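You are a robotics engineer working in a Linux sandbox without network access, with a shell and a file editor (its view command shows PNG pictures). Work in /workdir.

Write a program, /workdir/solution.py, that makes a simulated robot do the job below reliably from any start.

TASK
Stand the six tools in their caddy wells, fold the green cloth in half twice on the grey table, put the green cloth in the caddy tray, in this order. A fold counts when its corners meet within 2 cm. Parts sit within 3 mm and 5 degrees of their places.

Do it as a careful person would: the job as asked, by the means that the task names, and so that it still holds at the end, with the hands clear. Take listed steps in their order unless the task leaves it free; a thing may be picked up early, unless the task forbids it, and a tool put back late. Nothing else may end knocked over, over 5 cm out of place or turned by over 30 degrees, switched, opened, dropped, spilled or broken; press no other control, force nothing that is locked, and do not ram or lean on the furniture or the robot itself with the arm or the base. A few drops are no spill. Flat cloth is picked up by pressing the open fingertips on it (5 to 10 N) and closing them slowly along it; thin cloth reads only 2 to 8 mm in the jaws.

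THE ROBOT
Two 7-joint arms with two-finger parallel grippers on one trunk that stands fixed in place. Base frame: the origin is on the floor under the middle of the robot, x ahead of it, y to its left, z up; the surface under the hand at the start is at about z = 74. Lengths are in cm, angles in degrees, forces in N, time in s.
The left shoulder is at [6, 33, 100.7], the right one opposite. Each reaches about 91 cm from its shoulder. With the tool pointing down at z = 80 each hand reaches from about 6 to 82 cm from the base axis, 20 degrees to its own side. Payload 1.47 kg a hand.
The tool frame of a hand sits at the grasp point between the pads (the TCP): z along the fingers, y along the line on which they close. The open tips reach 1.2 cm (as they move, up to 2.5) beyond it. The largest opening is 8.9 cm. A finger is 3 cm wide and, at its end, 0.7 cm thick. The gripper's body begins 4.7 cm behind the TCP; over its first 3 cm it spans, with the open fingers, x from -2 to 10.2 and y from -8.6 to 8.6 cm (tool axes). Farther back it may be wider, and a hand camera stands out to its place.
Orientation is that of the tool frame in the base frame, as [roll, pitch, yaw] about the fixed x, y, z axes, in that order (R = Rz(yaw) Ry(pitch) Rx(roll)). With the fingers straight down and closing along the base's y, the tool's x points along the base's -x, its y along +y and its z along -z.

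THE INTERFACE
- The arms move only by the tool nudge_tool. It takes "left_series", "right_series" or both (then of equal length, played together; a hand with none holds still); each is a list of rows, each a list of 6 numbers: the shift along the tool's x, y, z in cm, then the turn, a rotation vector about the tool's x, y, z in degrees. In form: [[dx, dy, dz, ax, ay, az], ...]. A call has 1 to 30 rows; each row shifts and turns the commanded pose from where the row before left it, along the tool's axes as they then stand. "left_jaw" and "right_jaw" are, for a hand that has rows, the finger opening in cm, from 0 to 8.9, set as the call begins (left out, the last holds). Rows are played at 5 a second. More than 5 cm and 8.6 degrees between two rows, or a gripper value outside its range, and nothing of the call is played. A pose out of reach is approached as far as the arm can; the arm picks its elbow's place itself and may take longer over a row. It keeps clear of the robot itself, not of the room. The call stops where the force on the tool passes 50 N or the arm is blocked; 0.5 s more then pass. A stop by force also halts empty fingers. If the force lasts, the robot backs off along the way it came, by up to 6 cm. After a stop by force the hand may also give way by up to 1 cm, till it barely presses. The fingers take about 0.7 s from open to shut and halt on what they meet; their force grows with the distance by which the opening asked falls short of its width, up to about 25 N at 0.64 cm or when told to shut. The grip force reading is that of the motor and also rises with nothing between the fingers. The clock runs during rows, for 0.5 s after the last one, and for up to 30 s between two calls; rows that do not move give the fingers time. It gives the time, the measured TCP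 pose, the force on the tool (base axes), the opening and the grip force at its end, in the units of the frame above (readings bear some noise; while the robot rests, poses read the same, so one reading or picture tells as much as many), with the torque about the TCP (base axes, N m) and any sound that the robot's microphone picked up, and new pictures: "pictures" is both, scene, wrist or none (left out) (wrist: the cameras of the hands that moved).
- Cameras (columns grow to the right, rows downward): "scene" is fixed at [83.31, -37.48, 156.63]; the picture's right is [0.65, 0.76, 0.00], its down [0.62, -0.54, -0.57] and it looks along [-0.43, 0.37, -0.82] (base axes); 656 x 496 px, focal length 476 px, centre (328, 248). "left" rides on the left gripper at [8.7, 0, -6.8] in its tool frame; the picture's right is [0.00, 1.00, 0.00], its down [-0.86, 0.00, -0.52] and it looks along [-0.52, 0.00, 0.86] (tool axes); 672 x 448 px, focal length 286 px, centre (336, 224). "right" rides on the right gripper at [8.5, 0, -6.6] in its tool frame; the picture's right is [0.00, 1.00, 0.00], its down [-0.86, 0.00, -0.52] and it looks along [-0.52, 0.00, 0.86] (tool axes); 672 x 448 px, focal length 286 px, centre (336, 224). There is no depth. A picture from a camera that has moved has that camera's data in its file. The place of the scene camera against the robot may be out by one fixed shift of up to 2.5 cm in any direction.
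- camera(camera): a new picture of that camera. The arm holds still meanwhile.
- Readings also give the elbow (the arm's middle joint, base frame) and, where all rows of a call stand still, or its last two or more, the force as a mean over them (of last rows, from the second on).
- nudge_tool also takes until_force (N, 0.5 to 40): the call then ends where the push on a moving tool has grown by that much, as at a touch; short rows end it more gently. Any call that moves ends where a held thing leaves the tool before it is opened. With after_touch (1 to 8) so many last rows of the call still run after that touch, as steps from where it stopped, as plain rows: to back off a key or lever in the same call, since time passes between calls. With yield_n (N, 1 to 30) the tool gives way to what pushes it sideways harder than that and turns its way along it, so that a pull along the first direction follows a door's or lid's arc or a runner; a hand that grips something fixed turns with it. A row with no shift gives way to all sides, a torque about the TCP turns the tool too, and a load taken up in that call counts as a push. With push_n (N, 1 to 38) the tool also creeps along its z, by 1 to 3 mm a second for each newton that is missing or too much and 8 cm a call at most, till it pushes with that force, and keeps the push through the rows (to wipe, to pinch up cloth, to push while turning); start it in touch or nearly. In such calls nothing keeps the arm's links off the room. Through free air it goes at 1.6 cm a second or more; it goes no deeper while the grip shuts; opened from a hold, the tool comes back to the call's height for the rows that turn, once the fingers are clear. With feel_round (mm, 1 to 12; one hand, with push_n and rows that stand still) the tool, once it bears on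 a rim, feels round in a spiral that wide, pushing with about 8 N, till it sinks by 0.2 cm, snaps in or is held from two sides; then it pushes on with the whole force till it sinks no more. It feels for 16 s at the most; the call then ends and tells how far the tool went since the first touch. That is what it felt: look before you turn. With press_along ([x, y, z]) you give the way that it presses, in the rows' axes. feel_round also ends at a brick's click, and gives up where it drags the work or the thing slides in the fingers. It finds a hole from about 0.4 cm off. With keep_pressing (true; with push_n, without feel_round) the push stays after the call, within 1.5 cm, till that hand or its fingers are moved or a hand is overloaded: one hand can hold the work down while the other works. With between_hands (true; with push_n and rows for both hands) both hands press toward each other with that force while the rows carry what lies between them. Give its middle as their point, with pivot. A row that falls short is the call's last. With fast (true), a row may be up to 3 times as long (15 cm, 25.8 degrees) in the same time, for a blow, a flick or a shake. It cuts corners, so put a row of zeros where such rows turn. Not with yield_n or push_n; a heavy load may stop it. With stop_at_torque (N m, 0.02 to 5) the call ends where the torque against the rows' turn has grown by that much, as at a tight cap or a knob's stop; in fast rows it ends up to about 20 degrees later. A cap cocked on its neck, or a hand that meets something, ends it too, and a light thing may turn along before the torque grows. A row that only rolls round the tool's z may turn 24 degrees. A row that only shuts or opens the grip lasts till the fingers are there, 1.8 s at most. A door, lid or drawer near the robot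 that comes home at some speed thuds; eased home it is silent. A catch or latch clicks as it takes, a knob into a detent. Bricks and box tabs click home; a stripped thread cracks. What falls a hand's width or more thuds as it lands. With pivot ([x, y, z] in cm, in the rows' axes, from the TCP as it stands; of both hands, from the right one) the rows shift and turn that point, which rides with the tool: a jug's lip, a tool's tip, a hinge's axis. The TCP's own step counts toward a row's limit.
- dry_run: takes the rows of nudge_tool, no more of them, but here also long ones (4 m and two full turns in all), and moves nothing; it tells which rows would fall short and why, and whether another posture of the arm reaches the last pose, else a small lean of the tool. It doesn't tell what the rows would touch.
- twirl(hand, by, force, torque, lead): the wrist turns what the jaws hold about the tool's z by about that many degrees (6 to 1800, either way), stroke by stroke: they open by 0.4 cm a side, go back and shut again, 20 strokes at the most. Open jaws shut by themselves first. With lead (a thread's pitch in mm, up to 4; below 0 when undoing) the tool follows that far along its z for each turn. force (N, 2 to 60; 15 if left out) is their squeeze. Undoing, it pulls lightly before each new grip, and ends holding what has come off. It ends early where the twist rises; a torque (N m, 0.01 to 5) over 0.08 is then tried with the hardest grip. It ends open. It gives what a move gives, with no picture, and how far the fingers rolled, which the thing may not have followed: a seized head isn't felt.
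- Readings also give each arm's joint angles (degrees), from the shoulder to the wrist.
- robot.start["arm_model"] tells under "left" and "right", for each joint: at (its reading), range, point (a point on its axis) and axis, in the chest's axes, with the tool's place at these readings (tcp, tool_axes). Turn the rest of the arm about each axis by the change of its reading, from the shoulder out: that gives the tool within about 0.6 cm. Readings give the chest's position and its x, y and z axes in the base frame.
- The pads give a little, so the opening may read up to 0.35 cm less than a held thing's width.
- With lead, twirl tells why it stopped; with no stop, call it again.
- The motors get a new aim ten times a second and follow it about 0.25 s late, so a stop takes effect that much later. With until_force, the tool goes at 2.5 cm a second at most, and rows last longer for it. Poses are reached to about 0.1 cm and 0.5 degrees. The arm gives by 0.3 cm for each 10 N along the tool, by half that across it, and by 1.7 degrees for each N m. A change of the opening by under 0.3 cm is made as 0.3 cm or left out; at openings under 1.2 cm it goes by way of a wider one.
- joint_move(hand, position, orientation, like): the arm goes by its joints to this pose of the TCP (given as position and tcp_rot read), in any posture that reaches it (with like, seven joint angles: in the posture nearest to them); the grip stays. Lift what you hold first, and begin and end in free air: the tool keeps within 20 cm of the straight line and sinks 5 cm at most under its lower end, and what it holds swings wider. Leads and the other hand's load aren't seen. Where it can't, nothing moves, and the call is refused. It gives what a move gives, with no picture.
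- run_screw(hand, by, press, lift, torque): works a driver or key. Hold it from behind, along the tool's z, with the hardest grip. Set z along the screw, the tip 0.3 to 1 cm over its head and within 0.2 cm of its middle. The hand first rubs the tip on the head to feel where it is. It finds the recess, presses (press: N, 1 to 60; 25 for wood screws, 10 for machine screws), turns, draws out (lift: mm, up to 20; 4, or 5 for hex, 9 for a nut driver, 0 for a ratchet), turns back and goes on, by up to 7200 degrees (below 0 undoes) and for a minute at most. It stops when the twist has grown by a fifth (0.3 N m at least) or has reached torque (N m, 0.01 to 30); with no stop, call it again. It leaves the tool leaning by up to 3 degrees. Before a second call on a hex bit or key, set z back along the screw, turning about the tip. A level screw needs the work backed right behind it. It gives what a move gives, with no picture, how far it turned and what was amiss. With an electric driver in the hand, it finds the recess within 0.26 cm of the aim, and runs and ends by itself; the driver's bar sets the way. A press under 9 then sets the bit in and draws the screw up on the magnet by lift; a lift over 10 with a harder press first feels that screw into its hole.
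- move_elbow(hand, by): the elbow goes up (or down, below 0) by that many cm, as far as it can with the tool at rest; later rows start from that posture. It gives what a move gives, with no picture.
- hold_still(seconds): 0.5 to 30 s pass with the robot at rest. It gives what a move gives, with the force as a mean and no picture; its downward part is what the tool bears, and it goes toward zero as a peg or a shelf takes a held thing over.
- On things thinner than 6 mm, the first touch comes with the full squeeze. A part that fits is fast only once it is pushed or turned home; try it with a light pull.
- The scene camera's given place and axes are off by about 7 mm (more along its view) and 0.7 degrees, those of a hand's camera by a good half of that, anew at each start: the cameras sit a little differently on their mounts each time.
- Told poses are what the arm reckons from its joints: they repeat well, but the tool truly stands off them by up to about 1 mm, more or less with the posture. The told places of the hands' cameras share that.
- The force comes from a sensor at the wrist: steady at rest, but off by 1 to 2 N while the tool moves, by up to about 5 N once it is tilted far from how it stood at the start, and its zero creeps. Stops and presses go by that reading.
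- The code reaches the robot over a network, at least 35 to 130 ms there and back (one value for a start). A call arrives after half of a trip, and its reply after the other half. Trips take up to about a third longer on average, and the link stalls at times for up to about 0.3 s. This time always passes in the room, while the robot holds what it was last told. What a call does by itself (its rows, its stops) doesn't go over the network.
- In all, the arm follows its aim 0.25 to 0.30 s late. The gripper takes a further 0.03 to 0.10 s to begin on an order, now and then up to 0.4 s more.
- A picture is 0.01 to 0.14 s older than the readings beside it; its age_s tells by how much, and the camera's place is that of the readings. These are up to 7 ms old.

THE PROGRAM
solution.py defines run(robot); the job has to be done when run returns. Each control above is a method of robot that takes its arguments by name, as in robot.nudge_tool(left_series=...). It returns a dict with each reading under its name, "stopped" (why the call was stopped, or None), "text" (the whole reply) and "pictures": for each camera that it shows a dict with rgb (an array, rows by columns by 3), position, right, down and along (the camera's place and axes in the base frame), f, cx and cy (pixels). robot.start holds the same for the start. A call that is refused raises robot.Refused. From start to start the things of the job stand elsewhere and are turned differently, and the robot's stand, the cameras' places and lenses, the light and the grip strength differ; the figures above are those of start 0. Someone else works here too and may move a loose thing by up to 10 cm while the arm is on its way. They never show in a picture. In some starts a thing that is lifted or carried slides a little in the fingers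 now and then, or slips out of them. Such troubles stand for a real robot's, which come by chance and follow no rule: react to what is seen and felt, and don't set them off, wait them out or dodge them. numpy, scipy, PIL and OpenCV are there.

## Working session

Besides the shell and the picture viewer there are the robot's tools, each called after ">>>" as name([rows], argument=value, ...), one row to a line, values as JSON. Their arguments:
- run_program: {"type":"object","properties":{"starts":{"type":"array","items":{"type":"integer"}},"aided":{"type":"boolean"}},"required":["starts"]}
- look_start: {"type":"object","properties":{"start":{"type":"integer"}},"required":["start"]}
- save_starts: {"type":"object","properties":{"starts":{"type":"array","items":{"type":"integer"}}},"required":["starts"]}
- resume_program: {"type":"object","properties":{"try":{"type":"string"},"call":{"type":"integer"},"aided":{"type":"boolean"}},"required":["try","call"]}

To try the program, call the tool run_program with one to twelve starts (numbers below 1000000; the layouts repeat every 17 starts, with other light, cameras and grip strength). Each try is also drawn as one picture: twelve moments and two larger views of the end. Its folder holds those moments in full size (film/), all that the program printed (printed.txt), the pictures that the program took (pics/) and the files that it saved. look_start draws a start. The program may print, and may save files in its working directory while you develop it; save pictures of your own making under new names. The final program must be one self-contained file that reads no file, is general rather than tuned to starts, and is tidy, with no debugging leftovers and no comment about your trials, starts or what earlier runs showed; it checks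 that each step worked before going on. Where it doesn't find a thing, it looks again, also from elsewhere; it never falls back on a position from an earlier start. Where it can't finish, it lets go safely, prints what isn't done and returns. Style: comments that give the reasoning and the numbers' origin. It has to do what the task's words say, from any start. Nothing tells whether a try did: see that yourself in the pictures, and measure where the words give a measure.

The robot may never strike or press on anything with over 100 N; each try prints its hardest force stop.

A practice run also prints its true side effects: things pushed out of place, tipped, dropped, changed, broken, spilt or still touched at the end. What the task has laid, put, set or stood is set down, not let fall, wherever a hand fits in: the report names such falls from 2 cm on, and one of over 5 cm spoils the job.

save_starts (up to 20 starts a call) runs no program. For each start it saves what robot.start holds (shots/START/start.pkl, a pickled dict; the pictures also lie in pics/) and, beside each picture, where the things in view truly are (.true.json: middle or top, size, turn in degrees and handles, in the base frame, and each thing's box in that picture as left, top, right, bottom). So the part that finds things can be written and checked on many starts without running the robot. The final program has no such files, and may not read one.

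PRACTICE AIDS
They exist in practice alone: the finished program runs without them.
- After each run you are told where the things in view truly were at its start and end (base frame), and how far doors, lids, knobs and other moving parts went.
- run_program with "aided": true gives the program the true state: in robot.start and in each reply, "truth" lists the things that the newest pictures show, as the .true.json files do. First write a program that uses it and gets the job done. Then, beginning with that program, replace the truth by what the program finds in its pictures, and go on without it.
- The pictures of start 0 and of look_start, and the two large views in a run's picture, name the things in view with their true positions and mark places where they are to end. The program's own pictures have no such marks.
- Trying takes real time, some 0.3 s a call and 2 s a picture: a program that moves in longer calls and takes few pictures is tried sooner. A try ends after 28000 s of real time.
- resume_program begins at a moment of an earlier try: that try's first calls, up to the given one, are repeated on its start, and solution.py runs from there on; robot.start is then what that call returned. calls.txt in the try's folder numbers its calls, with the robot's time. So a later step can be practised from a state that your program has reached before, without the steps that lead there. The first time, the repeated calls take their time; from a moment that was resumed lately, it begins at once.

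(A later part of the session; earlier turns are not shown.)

```bash
cd /workdir && cat src/view.py src/caddy.py src/cloth_see.py
```

```text
# ---------------------------------------------------------------------------
# Pictures
# ---------------------------------------------------------------------------

TABLE = 74.0  # the level of the grey table's top


def on_level(xy, z):
    xy = np.asarray(xy, float)
    return np.concatenate([xy, np.full(xy.shape[:-1] + (1,), z)], axis=-1)


def sample(image, pixels):
    """The image's values at (column, row) places of any shape."""
    flat = np.clip(pixels.reshape(-1, 2), -2, 4000).astype(np.float32)
    padded = np.zeros((-len(flat) % 1024 + len(flat), 2), np.float32)
    padded[:len(flat)] = flat
    values = cv2.remap(image, padded.reshape(-1, 1024, 2), None, cv2.INTER_LINEAR, borderMode=cv2.BORDER_REPLICATE)
    return values.reshape(-1, *image.shape[2:])[:len(flat)].reshape(pixels.shape[:-1] + image.shape[2:])


class View:
    """One picture of a hand camera, balanced so that the grey table reads about (1, 1, 1)."""

    def __init__(self, picture, mount=np.zeros(6)):
        self.told_origin = np.array(picture["position"], float)
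        self.told_axes = np.column_stack([picture["right"], picture["down"], picture["along"]])
        self.set_mount(mount)
        self.focal = picture["f"]
        self.centre = np.array([picture["cx"], picture["cy"]]) - 0.5
        rgb = picture["rgb"].astype(np.float32)
        self.size = np.array(rgb.shape[1::-1])

        # The greys ahead of the robot's own dark base (x > 25) are the table's and the caddy's.
        some = rgb[::4, ::4]
        ahead = self.on_plane(4 * np.indices(some.shape[:2])[::-1].transpose(1, 2, 0), TABLE)[..., 0] > 25
        grey = some[ahead & (np.ptp(some, axis=2) < 0.32 * some.max(axis=2)) & (some.max(axis=2) > 45)]
        if len(grey) < 100:
            grey = np.full((1, 3), 140.0)
        self.rgb = rgb / np.float32(np.median(grey / grey[:, 1:2], axis=0) * np.percentile(grey[:, 1], 80))
        self.shade = cv2.GaussianBlur(np.log(self.rgb.mean(axis=2) + 0.08), (0, 0), 0.7)
        self.maps = {}
        self.clear = np.ones(rgb.shape[:2], np.float32)  # 0 where the hand's own fingers are

    def hide_fingers(self, tips, tool_axes, opening):
        for box, side in itertools.product(hand_boxes(opening)[:3], (1, -1)):
            corners = np.array(list(itertools.product(*box.T))) * (1, side, 1) + (0, -0.1 * side, 0.1)
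            outline = np.clip(self.pixels(tips + corners @ tool_axes.T), -3000, 3000)
            cv2.fillConvexPoly(self.clear, cv2.convexHull(outline.astype(np.int32)), 0.0)

    def set_mount(self, mount):
        """Correct the camera's told place by a shift (cm) and a turn (degrees) in its own axes."""
        self.origin = self.told_origin + self.told_axes @ mount[:3]
        self.axes = self.told_axes @ Rotation.from_rotvec(mount[3:], degrees=True).as_matrix()

    def pixels(self, points):
        local = (np.asarray(points) - self.origin) @ self.axes
        return self.centre + self.focal * local[..., :2] / np.maximum(local[..., 2:], 1e-3)

    def on_plane(self, pixels, z):
        """Where the pixels' rays meet the level z, as x, y."""
        flat = (np.asarray(pixels, float) - self.centre) / self.focal
        rays = flat @ self.axes[:, :2].T + self.axes[:, 2]
        return self.origin[:2] + rays[..., :2] * (z - self.origin[2]) / np.minimum(rays[..., 2:], -1e-3)

    def inside(self, pixels, margin=2):
        return np.all((pixels >= margin) & (pixels <= self.size - 1 - margin), axis=-1)


def strongest_step(image, pixels, normals, within):
    """Where the image rises most steeply along each normal, `within` pixels either way, and how steeply."""
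    offsets = np.arange(-within - 0.5, within + 0.75, 0.5)
    line = sample(image, pixels[:, None] + offsets[:, None] * normals[:, None])
    slope = line[:, 2:] - line[:, :-2]
    peak = np.clip(np.argmax(slope, axis=1), 1, slope.shape[1] - 2)
    before, at, after = (slope[np.arange(len(peak)), peak + k] for k in (-1, 0, 1))
    fine = np.clip((before - after) / np.minimum(2 * (before - 2 * at + after), -1e-6), -1, 1)
    found = pixels + (offsets[peak + 1] + 0.5 * fine)[:, None] * normals
    return found, np.where((at >= before) & (at >= after), at, 0.0)


class Table:
    """The grey table's near and left edges, which run along the base's axes, from all views so far."""

    def __init__(self):
        self.xs, self.ys = np.arange(10, 60, 0.5), np.arange(-50, 55, 0.5)
        self.cells = np.stack(np.meshgrid(self.xs, self.ys, indexing="ij"), axis=-1)
        self.seen, self.grey = np.zeros((2,) + self.cells.shape[:2])
        self.near = self.left = None

    def add(self, view, caddy):
        pixels = view.pixels(on_level(self.cells, TABLE))
        rgb = sample(cv2.blur(view.rgb, (3, 3)), pixels)
        bright = rgb.max(axis=2)
        # The caddy and the cloth hide the table; the floor and the bench are wood, the robot's base is dark.
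        seen = view.inside(pixels) & (sample(view.clear, pixels) > 0.5) & (caddy.outside(self.cells) > 1.5)
        seen &= rgb[..., 1] < 1.15 * rgb[..., ::2].max(axis=2)
        self.seen += seen
        self.grey += seen & (np.ptp(rgb, axis=2) < 0.17 * bright) & (bright > 0.6)
        # Each edge is where it parts the grey cells from the others best.
        surplus = np.sign(2 * self.grey - self.seen)
        self.left = self.ys[np.argmax(np.cumsum(surplus[self.xs > 28].sum(axis=0)))]
        self.left = max(self.left, caddy.corners()[:, 1].max())  # the caddy may stand flush with that edge
        self.near = self.xs[np.argmin(np.cumsum(surplus[:, self.ys < self.left].sum(axis=1)))] + 0.5

    def inside(self, xy):
        """How far the points lie inside these two edges."""
        xy = np.asarray(xy, float)
        return np.minimum(xy[..., 0] - self.near, self.left - xy[..., 1])


# ---------------------------------------------------------------------------
# Seeing the caddy
#
# Its own frame: the origin in its middle, the first axis across it and the
# second from the tray toward the wells. Its sizes are measured in close views.
# ---------------------------------------------------------------------------

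RIM = TABLE + 2.4    # the top of the tray's walls and of the block of wells
FLOOR = TABLE + 0.4  # the floor of the tray and of the wells
HALF_WIDTH, HALF_LENGTH = 10.3, 15.3
TRAY_MIDDLE, TRAY_HALF = (0.0, -5.0), 9.9
# Middle and radius of each well, from the narrowest to the widest.
WELLS = [(-6.42, 7.2, 0.91), (-0.41, 7.2, 1.11), (6.01, 7.2, 1.38),
         (-6.42, 12.2, 1.62), (-0.41, 12.2, 2.12), (6.01, 12.2, 2.52)]
WELL_POINTS = 30


def caddy_edges():
    """Points on the caddy's edges, and the way from the dark to the light side at each."""
    ring = towards(np.arange(WELL_POINTS) * 360 / WELL_POINTS).T
    # What shows of a well is the lower edge of its chamfer, 0.2 cm down.
    points = [on_level((u, w) + radius * ring, RIM - 0.2) for u, w, radius in WELLS]
    normals = [ring] * len(WELLS)
    for normal in towards(np.arange(0, 360, 90)).T:
        out, half = (abs(v) @ (HALF_WIDTH, HALF_LENGTH) for v in (normal, across(normal)))
        along = np.arange(1.2 - half, half - 1.2, 0.5)
        points.append(on_level(out * normal + along[:, None] * across(normal), RIM))
        normals.append(np.tile(normal, (len(along), 1)))
    return np.vstack(points), np.vstack(normals)


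EDGE_POINTS, EDGE_NORMALS = caddy_edges()


class Caddy:
    def __init__(self, place):
        self.place = np.array(place, float)  # x, y, yaw
        self.middle, self.yaw = self.place[:2], self.place[2]
        self.axes = np.array([towards(self.yaw), towards(self.yaw + 90)])

    def to_base(self, local):
        return self.middle + np.asarray(local, float) @ self.axes

    def to_own(self, xy):
        return (np.asarray(xy, float) - self.middle) @ self.axes.T

    def well(self, index):
        return self.to_base(WELLS[index][:2])

    def corners(self):
        return self.to_base(np.array([(1, 1), (-1, 1), (-1, -1), (1, -1)]) * (HALF_WIDTH, HALF_LENGTH))

    def outside(self, xy):
        """How far the points lie outside the caddy (below 0: over it)."""
        over = np.abs(self.to_own(xy)) - (HALF_WIDTH, HALF_LENGTH)
        return np.linalg.norm(np.maximum(over, 0), axis=-1) + np.minimum(over.max(axis=-1), 0)

    def sunk(self, xy):
        """How deep a thing that stands at that place is in a well."""
        return RIM - FLOOR if any(dist(xy[:2], self.well(k)) < 0.5 for k in range(len(WELLS))) else 0.0

    def level(self, xy):
        """The height of what a thing stands on at that place."""
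        if self.outside(xy) > 0:
            return TABLE
        return FLOOR if self.to_own(xy)[1] < TRAY_MIDDLE[1] + TRAY_HALF else RIM - self.sunk(xy)

    def edges(self):
        return np.c_[self.to_base(EDGE_POINTS[:, :2]), EDGE_POINTS[:, 2]], EDGE_NORMALS @ self.axes


def spot_caddy(view, near=None):
    """The caddy's rough place in a view, by sliding its edges over the view as seen from above."""
    cell = 0.3
    centre, half, yaws = ((44.0, 5.0), 48, np.arange(0, 360, 3)) if near is None else (
        near.middle, 22, near.yaw + np.arange(-3, 3.1, 1.5))
    steps = np.arange(-half, half, cell)
    grid = np.stack(np.meshgrid(centre[0] + steps, centre[1] + steps, indexing="ij"), axis=-1)
    pixels = view.pixels(on_level(grid, RIM))
    slopes = np.array(np.gradient(cv2.GaussianBlur(sample(view.shade, pixels), (0, 0), 0.8)))
    slopes *= view.inside(pixels) / (np.hypot(*slopes) + 0.04)
    best, reach = (0.0, None), int(19 / cell)
    for yaw in yaws:
        points, normals = Caddy((0, 0, yaw)).edges()
        cells = tuple(np.round(points[:, :2].T / cell).astype(int) + reach)
        score = 0.0
        for slope, part in zip(slopes, normals.T):
            kernel = np.zeros((2 * reach + 1,) * 2, np.float32)
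            np.add.at(kernel, cells, part / len(points))
            score = score + cv2.filter2D(slope.astype(np.float32), -1, kernel, borderType=cv2.BORDER_CONSTANT)
        if near is not None:
            score[np.linalg.norm(grid - centre, axis=-1) > 3] = 0
        if score.max() > best[0]:
            best = score.max(), Caddy((*grid.reshape(-1, 2)[score.argmax()], yaw))
    return best


def edge_score(view, caddy):
    """The share of the caddy's edges in the view at which the picture goes from dark to light."""
    points, normals = caddy.edges()
    inner, outer = (view.pixels(points + on_level(way * normals, 0.0)) for way in (-0.25, 0.25))
    shown = view.inside(outer) & (sample(view.clear, outer) > 0.5)
    return np.sum((sample(view.shade, outer) - sample(view.shade, inner))[shown] > 0.08) / max(shown.sum(), 60)


def measure_edges(view, caddy, within):
    """The caddy's edge points that the view shows: which, where and their normals in the picture."""
    points, normals = caddy.edges()
    pixels = view.pixels(points)
    along = view.pixels(points + 0.05 * on_level(across(normals.T).T, 0.0)) - pixels
    sideways = across(along.T).T / (np.linalg.norm(along, axis=1, keepdims=True) + 1e-9)
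    found, step = strongest_step(view.shade, pixels, sideways, within)
    # Seen from an edge's dark side, a well shows its wall and the outline hides its own.
    to_camera = view.origin - points
    shown = (to_camera[:, :2] * normals).sum(axis=1) < -0.04 * to_camera[:, 2]
    good = shown & view.inside(pixels, 6) & (sample(view.clear, pixels) > 0.5) & (step > 0.05)
    return good, found[good], sideways[good]


def fit_caddy(views, edges, caddy, mount, leeway):
    """The caddy's place and the camera's mount that explain the edges best, and the share of edges that fit."""
    def misses(guess):
        points = Caddy(guess[:3]).edges()[0]
        errors = [(guess[3:] - mount) / leeway]
        for view, (which, found, sideways) in zip(views, edges):
            view.set_mount(guess[3:])
            errors.append(((view.pixels(points[which]) - found) * sideways).sum(axis=1))
        return np.concatenate(errors)

    fit = least_squares(misses, np.r_[caddy.place, mount], loss="soft_l1", f_scale=0.3, max_nfev=30)
    errors = misses(fit.x)[6:]
    return Caddy(fit.x[:3]), fit.x[3:], np.sum(np.abs(errors) < 0.6) / max(len(errors), 60)


def trace_caddy(view, caddy, mount, leeway):
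    """Draw the caddy onto its edges in one view, ever more closely."""
    trial = mount
    for within in (5, 3, 2):
        view.set_mount(trial)
        edges = measure_edges(view, caddy, within)
        caddy, trial, share = fit_caddy([view], [edges], caddy, mount, leeway)
    view.set_mount(mount)
    return caddy, edges, share


def well_middle(view, caddy, index):
    """The middle of an empty well by its own rim, which is surer there than the fit of the whole caddy."""
    which, found, sideways = measure_edges(view, caddy, 3)
    own = np.flatnonzero(which) // WELL_POINTS == index
    points = caddy.edges()[0][which][own]

    def misses(shift):
        return np.r_[((view.pixels(points + on_level(shift, 0.0)) - found[own]) * sideways[own]).sum(axis=1), shift / 0.2]

    return caddy.well(index) + least_squares(misses, np.zeros(2), loss="soft_l1", f_scale=0.3).x


# ---------------------------------------------------------------------------
# Seeing the cloth
# ---------------------------------------------------------------------------

CLOTH = 31.5   # the side of the square cloth, measured lying flat
SPACING = 0.1  # cm between the points of an outline


def greenness(view):
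    """About 0.33 on the cloth, 0.17 where it shines, and near 0 on grey and on teal."""
    r, g, b = cv2.split(cv2.GaussianBlur(view.rgb, (0, 0), 0.8))
    return (g - np.maximum(r, b)) / (g + 0.12)


def fit_line(points):
    middle = points.mean(axis=0)
    direction = np.linalg.svd(points - middle, full_matrices=False)[2][0]
    return middle, direction * np.sign(direction @ (points[-1] - points[0]))


def crossing(a, u, b, v):
    return a + u * ((b - a) @ across(v)) / (u @ across(v))


class Corner:
    """A jutting point of the cloth's outline, with the two edges that run from it."""

    def __init__(self, outline, index):
        steps = np.arange(int(36 / SPACING))
        count = len(outline.points)
        lines, self.lengths, wobble = [], [], 0.0
        for way in (1, -1):
            arm = outline.points[(index + way * steps) % count]
            seen = outline.seen[(index + way * steps) % count]
            middle, direction = fit_line(arm[4:26])
            wobble = max(wobble, np.std((arm[4:26] - middle) @ across(direction)))
            lines.append((middle, direction))
            self.lengths.append(self._straight_length(arm, seen))
        self.edges = [direction for _, direction in lines]
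        self.angle = np.degrees(np.arccos(np.clip(self.edges[0] @ self.edges[1], -1, 1)))
        self.inward = unit(self.edges[0] + self.edges[1])
        self.index, self.point = index, outline.points[index]
        meeting = crossing(*lines[0], *lines[1]) if 25 < self.angle < 150 else self.point
        blunt = dist(meeting, self.point)
        if blunt < 0.5:
            self.point = meeting
        # A corner of the cloth itself that lies flat is square, sharp and straight-edged;
        # what a fold makes of the outline seldom is all three. Under 1 is a sure one.
        self.doubt = np.linalg.norm([(self.angle - 90) / 9, blunt / 0.55, wobble / 0.06])

    @staticmethod
    def _straight_length(arm, seen):
        """How far the outline runs on without a bend."""
        end = 10
        while end + 5 < len(arm) and seen[end:end + 5].all():
            chord = arm[end + 5] - arm[3]
            if np.abs((arm[3:end + 5] - arm[3]) @ across(unit(chord))).max() > 0.12 + 0.028 * np.linalg.norm(chord):
                break
            end += 5
        return dist(arm[end], arm[0])


class Box:
    """A rectangle round an outline's points, leaving out the few that jut most. Its length lies along `way`."""

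    def __init__(self, points, way):
        self.way, self.axes = way, np.array([way, across(way)])
        low, high = np.percentile(points @ self.axes.T, (7, 93), axis=0)
        self.middle, self.size = (low + high) / 2 @ self.axes, high - low
        self.length, self.width = self.size
        self.points = (points - self.middle) @ self.axes.T
        self.off = np.abs((np.abs(self.points) - self.size / 2).max(axis=1))
        self.misfit = self.off.max()

    def to_base(self, local):
        return self.middle + np.asarray(local, float) @ self.axes

    def edge(self, axis, end, round_about, within, at=None):
        """Where the outline truly crosses that axis at one end (1 or -1), by a line through a stretch of it."""
        out, along = self.points[:, axis], self.points[:, 1 - axis]
        stretch = (end * out > 0) & (np.abs(along - round_about) < within)
        return np.polyval(np.polyfit(along[stretch], out[stretch], 1), round_about if at is None else at)

    def corner(self, *ends):
        """Where the two sides at a corner would meet, and how blunt it is: by its distance from there or its width."""
        at = np.array(ends) * self.size / 2
        meeting = np.array([self.edge(k, ends[k], at[1 - k] - 6 * ends[1 - k], 3, at[1 - k]) for k in (0, 1)])
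        # Within 0.6 cm of its tip a sharp corner looks about 1.7 cm wide, a dog-eared one 3 cm or more.
        out = self.points @ unit(ends)
        width = np.ptp(self.points[out > out.max() - 0.6] @ across(unit(ends)))
        return meeting, max(np.linalg.norm(self.points - meeting, axis=1).min(), width - 1.7)

    def corners(self):
        """The four corners in turn, how blunt each is, and the side from each to the next; the first is the back."""
        corners, blunt = map(np.array, zip(*(self.corner(*ends) for ends in ((-1, -1), (-1, 1), (1, 1), (1, -1)))))
        return corners, blunt, np.linalg.norm(corners - np.roll(corners, -1, axis=0), axis=1)


class Outline:
    """The edge of the largest green patch in a view, as it lies on the level z."""

    def __init__(self, view, z):
        self.view, self.z = view, z
        self.green = greenness(view)
        fine = cv2.resize(self.green, None, fx=3, fy=3, interpolation=cv2.INTER_LINEAR) > 0.14
        contours = cv2.findContours(fine.astype(np.uint8), cv2.RETR_EXTERNAL, cv2.CHAIN_APPROX_NONE)[0]
        self.area, self.corners, self.whole = 0.0, [], False
        if not contours or max(map(cv2.contourArea, contours)) < 9 * 300:
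            return
        points = view.on_plane((max(contours, key=cv2.contourArea)[:, 0] - 1) / 3, z)
        points = ndimage.gaussian_filter1d(points, 2.0, axis=0, mode="wrap")
        run = np.r_[0, np.cumsum(np.linalg.norm(np.diff(points, axis=0), axis=1))]
        self.points = np.column_stack([np.interp(np.arange(0, run[-1], SPACING), run, c) for c in points.T])
        x, y = self.points.T
        self.area = (x @ np.roll(y, -1) - y @ np.roll(x, -1)) / 2
        if self.area < 0:
            self.points, self.area = self.points[::-1], -self.area
        self.middle = (self.points.min(axis=0) + self.points.max(axis=0)) / 2
        moments = cv2.moments(self.points.astype(np.float32))
        self.centre = np.array([moments["m10"], moments["m01"]]) / moments["m00"]

        # The edge isn't the cloth's own at the picture's border or beside the black fingers.
        pixels = view.pixels(on_level(self.points, z))
        black = (cv2.blur(view.rgb.max(axis=2), (3, 3)) < 0.3) & (self.green < 0.1)
        black = cv2.morphologyEx(black.astype(np.uint8), cv2.MORPH_OPEN, np.ones((5, 5)))
        self.seen = view.inside(pixels) & (sample(cv2.dilate(black, np.ones((9, 9))), pixels) == 0)
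        self.whole = self.seen.mean() > 0.99

        ahead = np.roll(self.points, -18, axis=0) - self.points
        behind = self.points - np.roll(self.points, 18, axis=0)
        bend = wrap(heading(ahead.T) - heading(behind.T))
        clear = ndimage.minimum_filter1d(self.seen, 31, mode="wrap")
        peaks = (bend == ndimage.maximum_filter1d(bend, 31, mode="wrap")) & (bend > 35) & clear
        self.corners = [Corner(self, i) for i in np.flatnonzero(peaks)]

    def covers(self, points):
        """For each point on the table, whether the cloth lies there."""
        return sample(self.green, self.view.pixels(on_level(points, self.z))) > 0.14

    def agreement(self, other, point):
        """The share of the spots round the point, as far as the other outline's view shows them, on which both agree."""
        spots = point + np.array(list(itertools.product(np.arange(-4, 4.1, 0.5), repeat=2)))
        pixels = other.view.pixels(on_level(spots, self.z))
        spots = spots[other.view.inside(pixels) & (sample(other.view.clear, pixels) > 0.5)]
        return np.mean(self.covers(spots) == other.covers(spots))

    def between(self, a, b):
        """The edge from one corner to another, the shorter way round, and the way into the cloth from it."""
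        steps = int(wrap(b.index - a.index, len(self.points)))
        edge = self.points[(a.index + np.sign(steps) * np.arange(abs(steps))) % len(self.points)]
        return edge, np.sign(steps) * across(unit(b.point - a.point))

    def box(self, way):
        """The rectangle that fits the edge best, with its first axis about along `way`."""
        boxes = [Box(self.points, towards(heading(way) + turn)) for turn in np.arange(-44, 45, 4)]
        rough = min(boxes, key=lambda box: box.off.mean()).way
        boxes = [Box(self.points, towards(heading(rough) + turn)) for turn in np.arange(-3, 3.1, 0.5)]
        return min(boxes, key=lambda box: box.off.mean())
```

```bash
cd /workdir && sed -n 255,280p src/cloth_do.py; diff src_049/cloth_do.py src/cloth_do.py | head -300; cat dev/ed.py dev/s4.sh
```

```text
                options.append((on - abs(aside), point))
        for _, point in sorted(options, key=lambda option: -option[0]):
            merit, p = self.pinch_pose("right", point, heading(way) + 90, 3, shift=shift)
            if merit > -3:
                log('  DRAG', shift)  # DEV
                self.touch_down({"right": p}, outline, 3)
                self.arms.stay(["right"], 2, push_n=5)
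                self.slide({"right": shift}, 5)
                self.rise(["right"])
                self.where, self.laid_at = outline.middle + shift, self.laid_at and self.laid_at + shift[0]
                return True
        return False

    def stroke_out(self, outline, corner, inward):
        """Turn out a corner that is turned in on top: the shut fingers skim the cloth toward it and press it flat."""
        arms = self.arms
        p = self.pinch_pose("right", corner + 5.5 * inward, heading(inward), 0, shift=-5 * inward)[1]
        self.touch_down({"right": p}, outline, 0)
        start = arms.pose("right") + pose((0, 0), SKIM, 0)
        end = start - pose(4.9 * inward, 0, 0)
        arms.move(right=[start, end], step=0.6, rest=1)
        arms.move(right=at_height(end, TABLE - 0.5), step=0.3, until_force=3)
        arms.stay(["right"], 5, push_n=10)
        self.rise(["right"])

    def feel_edge(self):
125c125,126
<         arms.move(**{hand: at_height(p, p[2] - 0.5) for hand, p in poses.items()}, step=0.45, until_force=3)
---
>         depth = 0.5 + TIP - finger_tips(opening)
>         arms.move(**{hand: at_height(p, p[2] - depth) for hand, p in poses.items()}, step=0.45, until_force=3)
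266a268,279
>     def stroke_out(self, outline, corner, inward):
>         """Turn out a corner that is turned in on top: the shut fingers skim the cloth toward it and press it flat."""
>         arms = self.arms
>         p = self.pinch_pose("right", corner + 5.5 * inward, heading(inward), 0, shift=-5 * inward)[1]
>         self.touch_down({"right": p}, outline, 0)
>         start = arms.pose("right") + pose((0, 0), SKIM, 0)
>         end = start - pose(4.9 * inward, 0, 0)
>         arms.move(right=[start, end], step=0.6, rest=1)
>         arms.move(right=at_height(end, TABLE - 0.5), step=0.3, until_force=3)
>         arms.stay(["right"], 5, push_n=10)
>         self.rise(["right"])
> 
283c296
<     def tow(self, outline, way, points, turns):
---
>     def tow(self, outline, way, opening, points, turns):
286c299,300
<         Cloth grips cloth better than it does the table, so the layers go as one.
---
>         Cloth grips cloth better than it does the table, so the layers go as one. The fingers
>         stand wide apart along `way`, about the cloth's middle, so that the turn doesn't kink it.
291,292c305,306
<         yaw = max(heading(way) + 90 * np.arange(-7, 4), key=room)
<         self.touch_down({"right": in_reach("right", pose(points[0], TABLE, yaw), 1)}, outline, 4)
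---
>         yaw = max(heading(way) + 90 + 180 * np.arange(-4, 2), key=room)
>         self.touch_down({"right": in_reach("right", pose(points[0], TABLE, yaw), 1)}, outline, opening)
341a356
> DOG_EAR = 0.95  # a corner that looks so blunt is turned in, by 2 cm or more
399a415,423
>         self.allowed = 0.9  # by how much ripples may shorten a side of the open cloth
>         self.stroked = []   # how blunt the dog-ear was before each stroke since the last lay
> 
>     def lies_open(self, outline, box):
>         if outline.area < 0.92 * CLOTH ** 2 or np.abs(box.size - CLOTH).max() > 1.5 or box.misfit > 2.5:
>             return False
>         _, blunt, sides = box.corners()
>         log('   flaw', sides, blunt, self.allowed)  # DEV
>         return blunt.max() < DOG_EAR and CLOTH - sides.min() < self.allowed
401,402c425,446
<     def step(self, outline):
<         """Lay the cloth out once more, or first bring it to where both hands can."""
---
>     def dog_ear(self, outline, box):
>         """The bluntest of the corners that trailed, if it's turned in: how blunt, where, and the way into the cloth."""
>         if outline.area > 0.85 * CLOTH ** 2 and np.abs(box.size - CLOTH).max() < 4:
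>             corners, blunt, _ = box.corners()
>             for k in np.argsort(-blunt):
>                 if DOG_EAR <= blunt[k] < 3 and not self.hands.was_held(box.to_base(corners[k])):
>                     return blunt[k], box.to_base(corners[k]), -unit(np.sign(corners[k]) @ box.axes)
>         return None
> 
>     def step(self, outline, box):
>         """Lay the cloth out once more, or first turn out a dog-ear, or bring the cloth to where both hands can."""
>         hidden = None
>         if ear := self.dog_ear(outline, box):
>             blunt, corner, inward = ear
>             log('  EAR', blunt, corner, self.stroked)  # DEV
>             # One that a stroke leaves as it was lies underneath, where its crease keeps it. The cloth is turned over then.
>             if self.stroked and abs(blunt - self.stroked[-1]) < 0.3:
>                 hidden = corner
>             elif len(self.stroked) < 3:
>                 self.stroked.append(blunt)
>                 self.hands.stroke_out(outline, corner, inward)
>                 return
406c450
<         hold, poses, shift = self.choose(outline)
---
>         hold, poses, shift = self.choose(outline, hidden)
409a454,455
>         self.stroked = []
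>         self.allowed = min(self.allowed + 0.2 * (outline.area > 0.92 * CLOTH ** 2), 1.6)
413c459
<             self.lay_out(outline, hold, poses)
---
>             self.lay_out(outline, hold, poses, turn_over=hidden is not None)
415,416c461,465
<     def choose(self, outline):
<         """The hold that promises most, its poses, and the shift that the cloth needs first, if any."""
---
>     def choose(self, outline, trailing):
>         """The hold that promises most, its poses, and the shift that the cloth needs first, if any.
> 
>         The point `trailing`, if one is given, should end on the side that trails.
>         """
422a472,473
>                 if trailing is not None and hold.by_side and (trailing - a.point) @ hold.inward > CLOTH / 2:
>                     worth += 10
434c485
<     def lay_out(self, outline, hold, poses):
---
>     def lay_out(self, outline, hold, poses, turn_over):
443,444c494,495
<         # Held by a side it's laid the same way up, else that side would stay turned over.
<         way = -1 if hold.by_side and hold.inward @ across(hold.along) > 0 else 1
---
>         # Held by a side it's laid the same way up as a rule, else that side stays turned in.
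>         way = -1 if hold.by_side and (hold.inward @ across(hold.along) > 0) != turn_over else 1
456c507
<         log('STRETCH', apart, arms.gap('left'), arms.gap('right'), way, 'side' if hold.by_side else 'tips')  # DEV
---
>         log('STRETCH', apart, arms.gap('left'), arms.gap('right'), way, 'side' if hold.by_side else 'tips', 'FLIP' * turn_over)  # DEV
514d564
<         self.allowed = 0.9                    # the flaw (cm) with which the cloth counts as lying open
516,520c566,567
<     def middle_line(self, outline):
<         """The middles of the left and right sides, if the cloth lies open."""
<         if outline.area < 0.92 * CLOTH ** 2:
<             return None
<         box = outline.box(RIGHT)
---
>     def middle_line(self, box):
>         """The middles of the open cloth's left and right sides."""
522,529c569
<         if max(abs(box.length - CLOTH), abs(box.width - CLOTH)) > 1.5 or box.misfit > 2.5:
<             return None
<         # A corner that is turned over is blunt, or it shortens a side, as a ripple does.
<         corners, blunt, sides = box.corners()
<         log('   flaw', sides, blunt, self.allowed)  # DEV
<         if max(CLOTH - sides.min(), 1.3 * blunt.max()) > self.allowed:
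<             self.allowed += 0.2
<             return None
---
>         corners = box.corners()[0]
550c590
<     def fold_once(self, outline, ends):
---
>     def fold_once(self, outline, box):
552c592,593
<         hands, line = self.hands, unit(ends[1] - ends[0])
---
>         hands, ends = self.hands, self.middle_line(box)
>         line = unit(ends[1] - ends[0])
559c600
<                 self.spreading.step(outline)
---
>                 self.spreading.step(outline, box)
561c602
<         self.allowed += 1  # a pinch that misses leaves a harmless ripple
---
>         self.spreading.allowed += 1  # a pinch that misses leaves a harmless ripple
563c604
<         self.allowed -= 1
---
>         self.spreading.allowed -= 1
582c623
<         """Take one short side by its faces, near the corners, and carry it over onto the other."""
---
>         """Take one short side by its faces and carry it over onto the other."""
584c625
<         line = 5.5 - box.length / 2
---
>         line = GRIP - box.length / 2
589,593c630,633
<             # The far end trails, so the cloth turns a twentieth less than the hand.
<             turn = -wrap(heading(way))
<             goal = np.array([hands.edge - 1.65 + 7, EDGE_Y + 1])
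<             hands.tow(outline, way, [end + 7 * way + box.way, goal], [0, 1.05 * turn])
<             hands.where, self.fold_way = goal + (9, 1), -RIGHT
---
>             middle = (far + end) / 2 - line * box.way
>             goal = np.array([hands.edge - 1.65 + (CLOTH - 0.2) / 2, EDGE_Y - line])
>             hands.tow(outline, way, 8.5, [middle, goal], [0, -wrap(heading(way))])
>             hands.where, self.fold_way = goal, -RIGHT
596c636,637
<         # The fingertips go round the middle line.
---
>         # The fingertips go round the middle line. The folded side droops beside them; they come
>         # down from that side, so that it's laid out flat.
599,601c640,643
<         arc = ((-0.9, 0.35, 45), (-0.55, 0.75, 15), (0, 0.97, -20), (0.5, 0.83, -40), (0.82, 0.52, -40), (1, 0.14, -40))
<         hands.carry(right=[pose(middle + on * radius * way, TABLE + z * radius, yaw, lean * way) for on, z, lean in arc],
<                     step=2, rest=1)
---
>         arc = ((-0.9, 0.35, 0, 45), (-0.55, 0.75, 0.15, 15), (0, 0.95, 0.5, -20), (0.45, 0.8, 1, -40),
>                (0.73, 0.54, 1, -40), (0.91, 0.3, 0.4, -40), (1, 0.14, 0, -40))
>         hands.carry(right=[pose(middle + on * radius * way + SWEEP * aside * box.way, TABLE + z * radius, yaw, lean * way)
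>                            for on, z, aside, lean in arc], step=2, rest=1)
608a651,652
>         Layers that bend at the fingers slide on each other. So the cloth is laid the same way up as it was
>         gripped, and the hand leans toward it as far as there's room.
612,615c656
<         # From where the tip is to lie: the distance, the height over the tray's floor and the share of the lean.
<         path = ((-6, hang + 3.5, 0), (-5.5, hang + 0.6, 0), (0, hang + 0.3, 0), (4, hang - 0.8, 0.3),
<                 (9.5, hang - 5, 0.7), (hang - 4, 6.3, 1), (hang - 1.4, 2.4, 1))
<         for side, turn, lean in itertools.product((45, 135), (0, 180), (30, 20, 10, 0)):
---
>         for side, lean, low in itertools.product((45, 135), (40, 30, 20, 10, 0), (1.6, 2.1, 2.6)):
617c658,661
<             tip, yaw = tray - DIAGONAL / 2 * way, free_yaw("right", tray, heading(way) + 90 + turn)[0]
---
>             tip, yaw = tray - DIAGONAL / 2 * way, free_yaw("right", tray, heading(way) - 90)[0]
>             # From where the tip is to lie: the distance, the height over the tray's floor and the share of the lean.
>             path = ((-7, hang + 3.5, 0), (-6.5, hang + 0.6, 0), (-2, hang + 0.3, 0), (2, hang - 0.8, 0.3),
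>                     (7, hang - 5, 0.7), (hang - 4.8, 6.3, 1), (hang - 0.7 * low, low, 1), (hang + 1, low + 2, 1))
620,623c664,667
<             gone = poses[-1] + pose(2.5 * way, 0.3, 0)
<             clearance = min(hand_clearance(p, 4, hands.balls) for p in (poses[-2], poses[-1], gone))
<             merit = 6 * min(clearance, 0.7) + 0.1 * min(min(yaw_room("right", p, yaw) for p in poses), 30)
<             merit -= 0.06 * (poses[-1][4:] @ way) + 0.1 * abs(poses[-1][4:] @ across(way))
---
>             clearance = min(hand_clearance(p, 1.8, hands.balls) for p in poses[-3:])
>             room = min(yaw_room("right", wrist(p), yaw) for p in poses)
>             merit = 8 * min(clearance, 0.6) + 0.15 * min(room, 30) - 0.3 * low
>             merit -= 0.04 * (poses[-1][4:] @ way) + 0.1 * abs(poses[-1][4:] @ across(way))
625c669
<             options.append((merit, poses, way, clearance))
---
>             options.append((merit, poses, way, (side, lean, low, round(clearance, 2), round(room))))
627c671
<         log('  tray plan', merit, clearance, poses[0], poses[-1], heading(way))  # DEV
---
>         log('** tray plan', round(merit, 1), clearance, poses[0], poses[-2])  # DEV
641c685
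<             hands.tow(outline, box.way, [start, via, goal], [0, 0.45 * turn, turn])
---
>             hands.tow(outline, way, 6, [start, via, goal], [0, 0.45 * turn, turn])
651d694
<         DEV_shot(self, 'lifted')  # DEV
654d696
<         DEV_shot(self, 'elbow')  # DEV
657,658c699
<         DEV_shot(self, 'over')  # DEV
<         hands.carry(right=poses[1:], step=1.5, rest=1)
---
>         hands.carry(right=poses[1:-1], step=1.5, rest=1)
660c701,703
<         hands.release(2.5 * drawn, opening=4)
---
>         self.arms.stay(["right"], jaw=1.8)
>         hands.held = {}
>         place.go(right=[poses[-1], at_height(poses[-1], CLEAR)], step=1.5)
687c730
<             self.folds = 0
---
>             self.folds, self.fold_way, box = 0, RIGHT, outline.box(RIGHT)
694,695c737,738
<         elif setbacks < 3 and (ends := self.middle_line(outline)) is not None:
<             self.fold_once(outline, ends)
---
>         elif setbacks < 3 and self.spreading.lies_open(outline, box):
>             self.fold_once(outline, box)
697c740
<             self.spreading.step(outline)
---
>             self.spreading.step(outline, box)
def sub(f,a,b):
    f='/workdir/'+f; s=open(f).read(); assert s.count(a)==1,(f,a,s.count(a)); open(f,'w').write(s.replace(a,b))
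def between(f,a,b,new):
    f='/workdir/'+f; s=open(f).read(); i=s.index(a); j=s.index(b,i+1) if b else len(s); open(f,'w').write(s[:i]+new+s[j:])
for d in runs/$1_start*; do echo "--- ${d#runs/}: $(grep '== spread' $d/log.txt | awk '{printf "%s ",$3}') $(grep '  ears' $d/log.txt | tail -1 | cut -c7-)"; sed -n '/^TOOLS DONE/,$p' $d/log.txt | grep -E '^\*\*|SETBACK|CRASH|at edge|^END|^DONE' | sed -E 's/^\*\* //; s/ +/ /g; s/\[ /[/g; s/ \]/]/g; s/\[\[.*\]\] \[.*\]//; s/MEET \[.* ([0-9.]+)\]/max \1/; s/([0-9]\.[0-9][0-9])[0-9]+/\1/g; s/^ at edge (\S+) (\S+) \[.*/over \1 \2/; s/^edge (\S+).*/edge \1/' | grep -v '^over -[0-9][0-9]' | awk '{printf "%s%s", $0, (/^(aim|over|gripped|lifted|elbow|edge|laid)/?" | ":"\n")}'; done | grep -v '^$'
```

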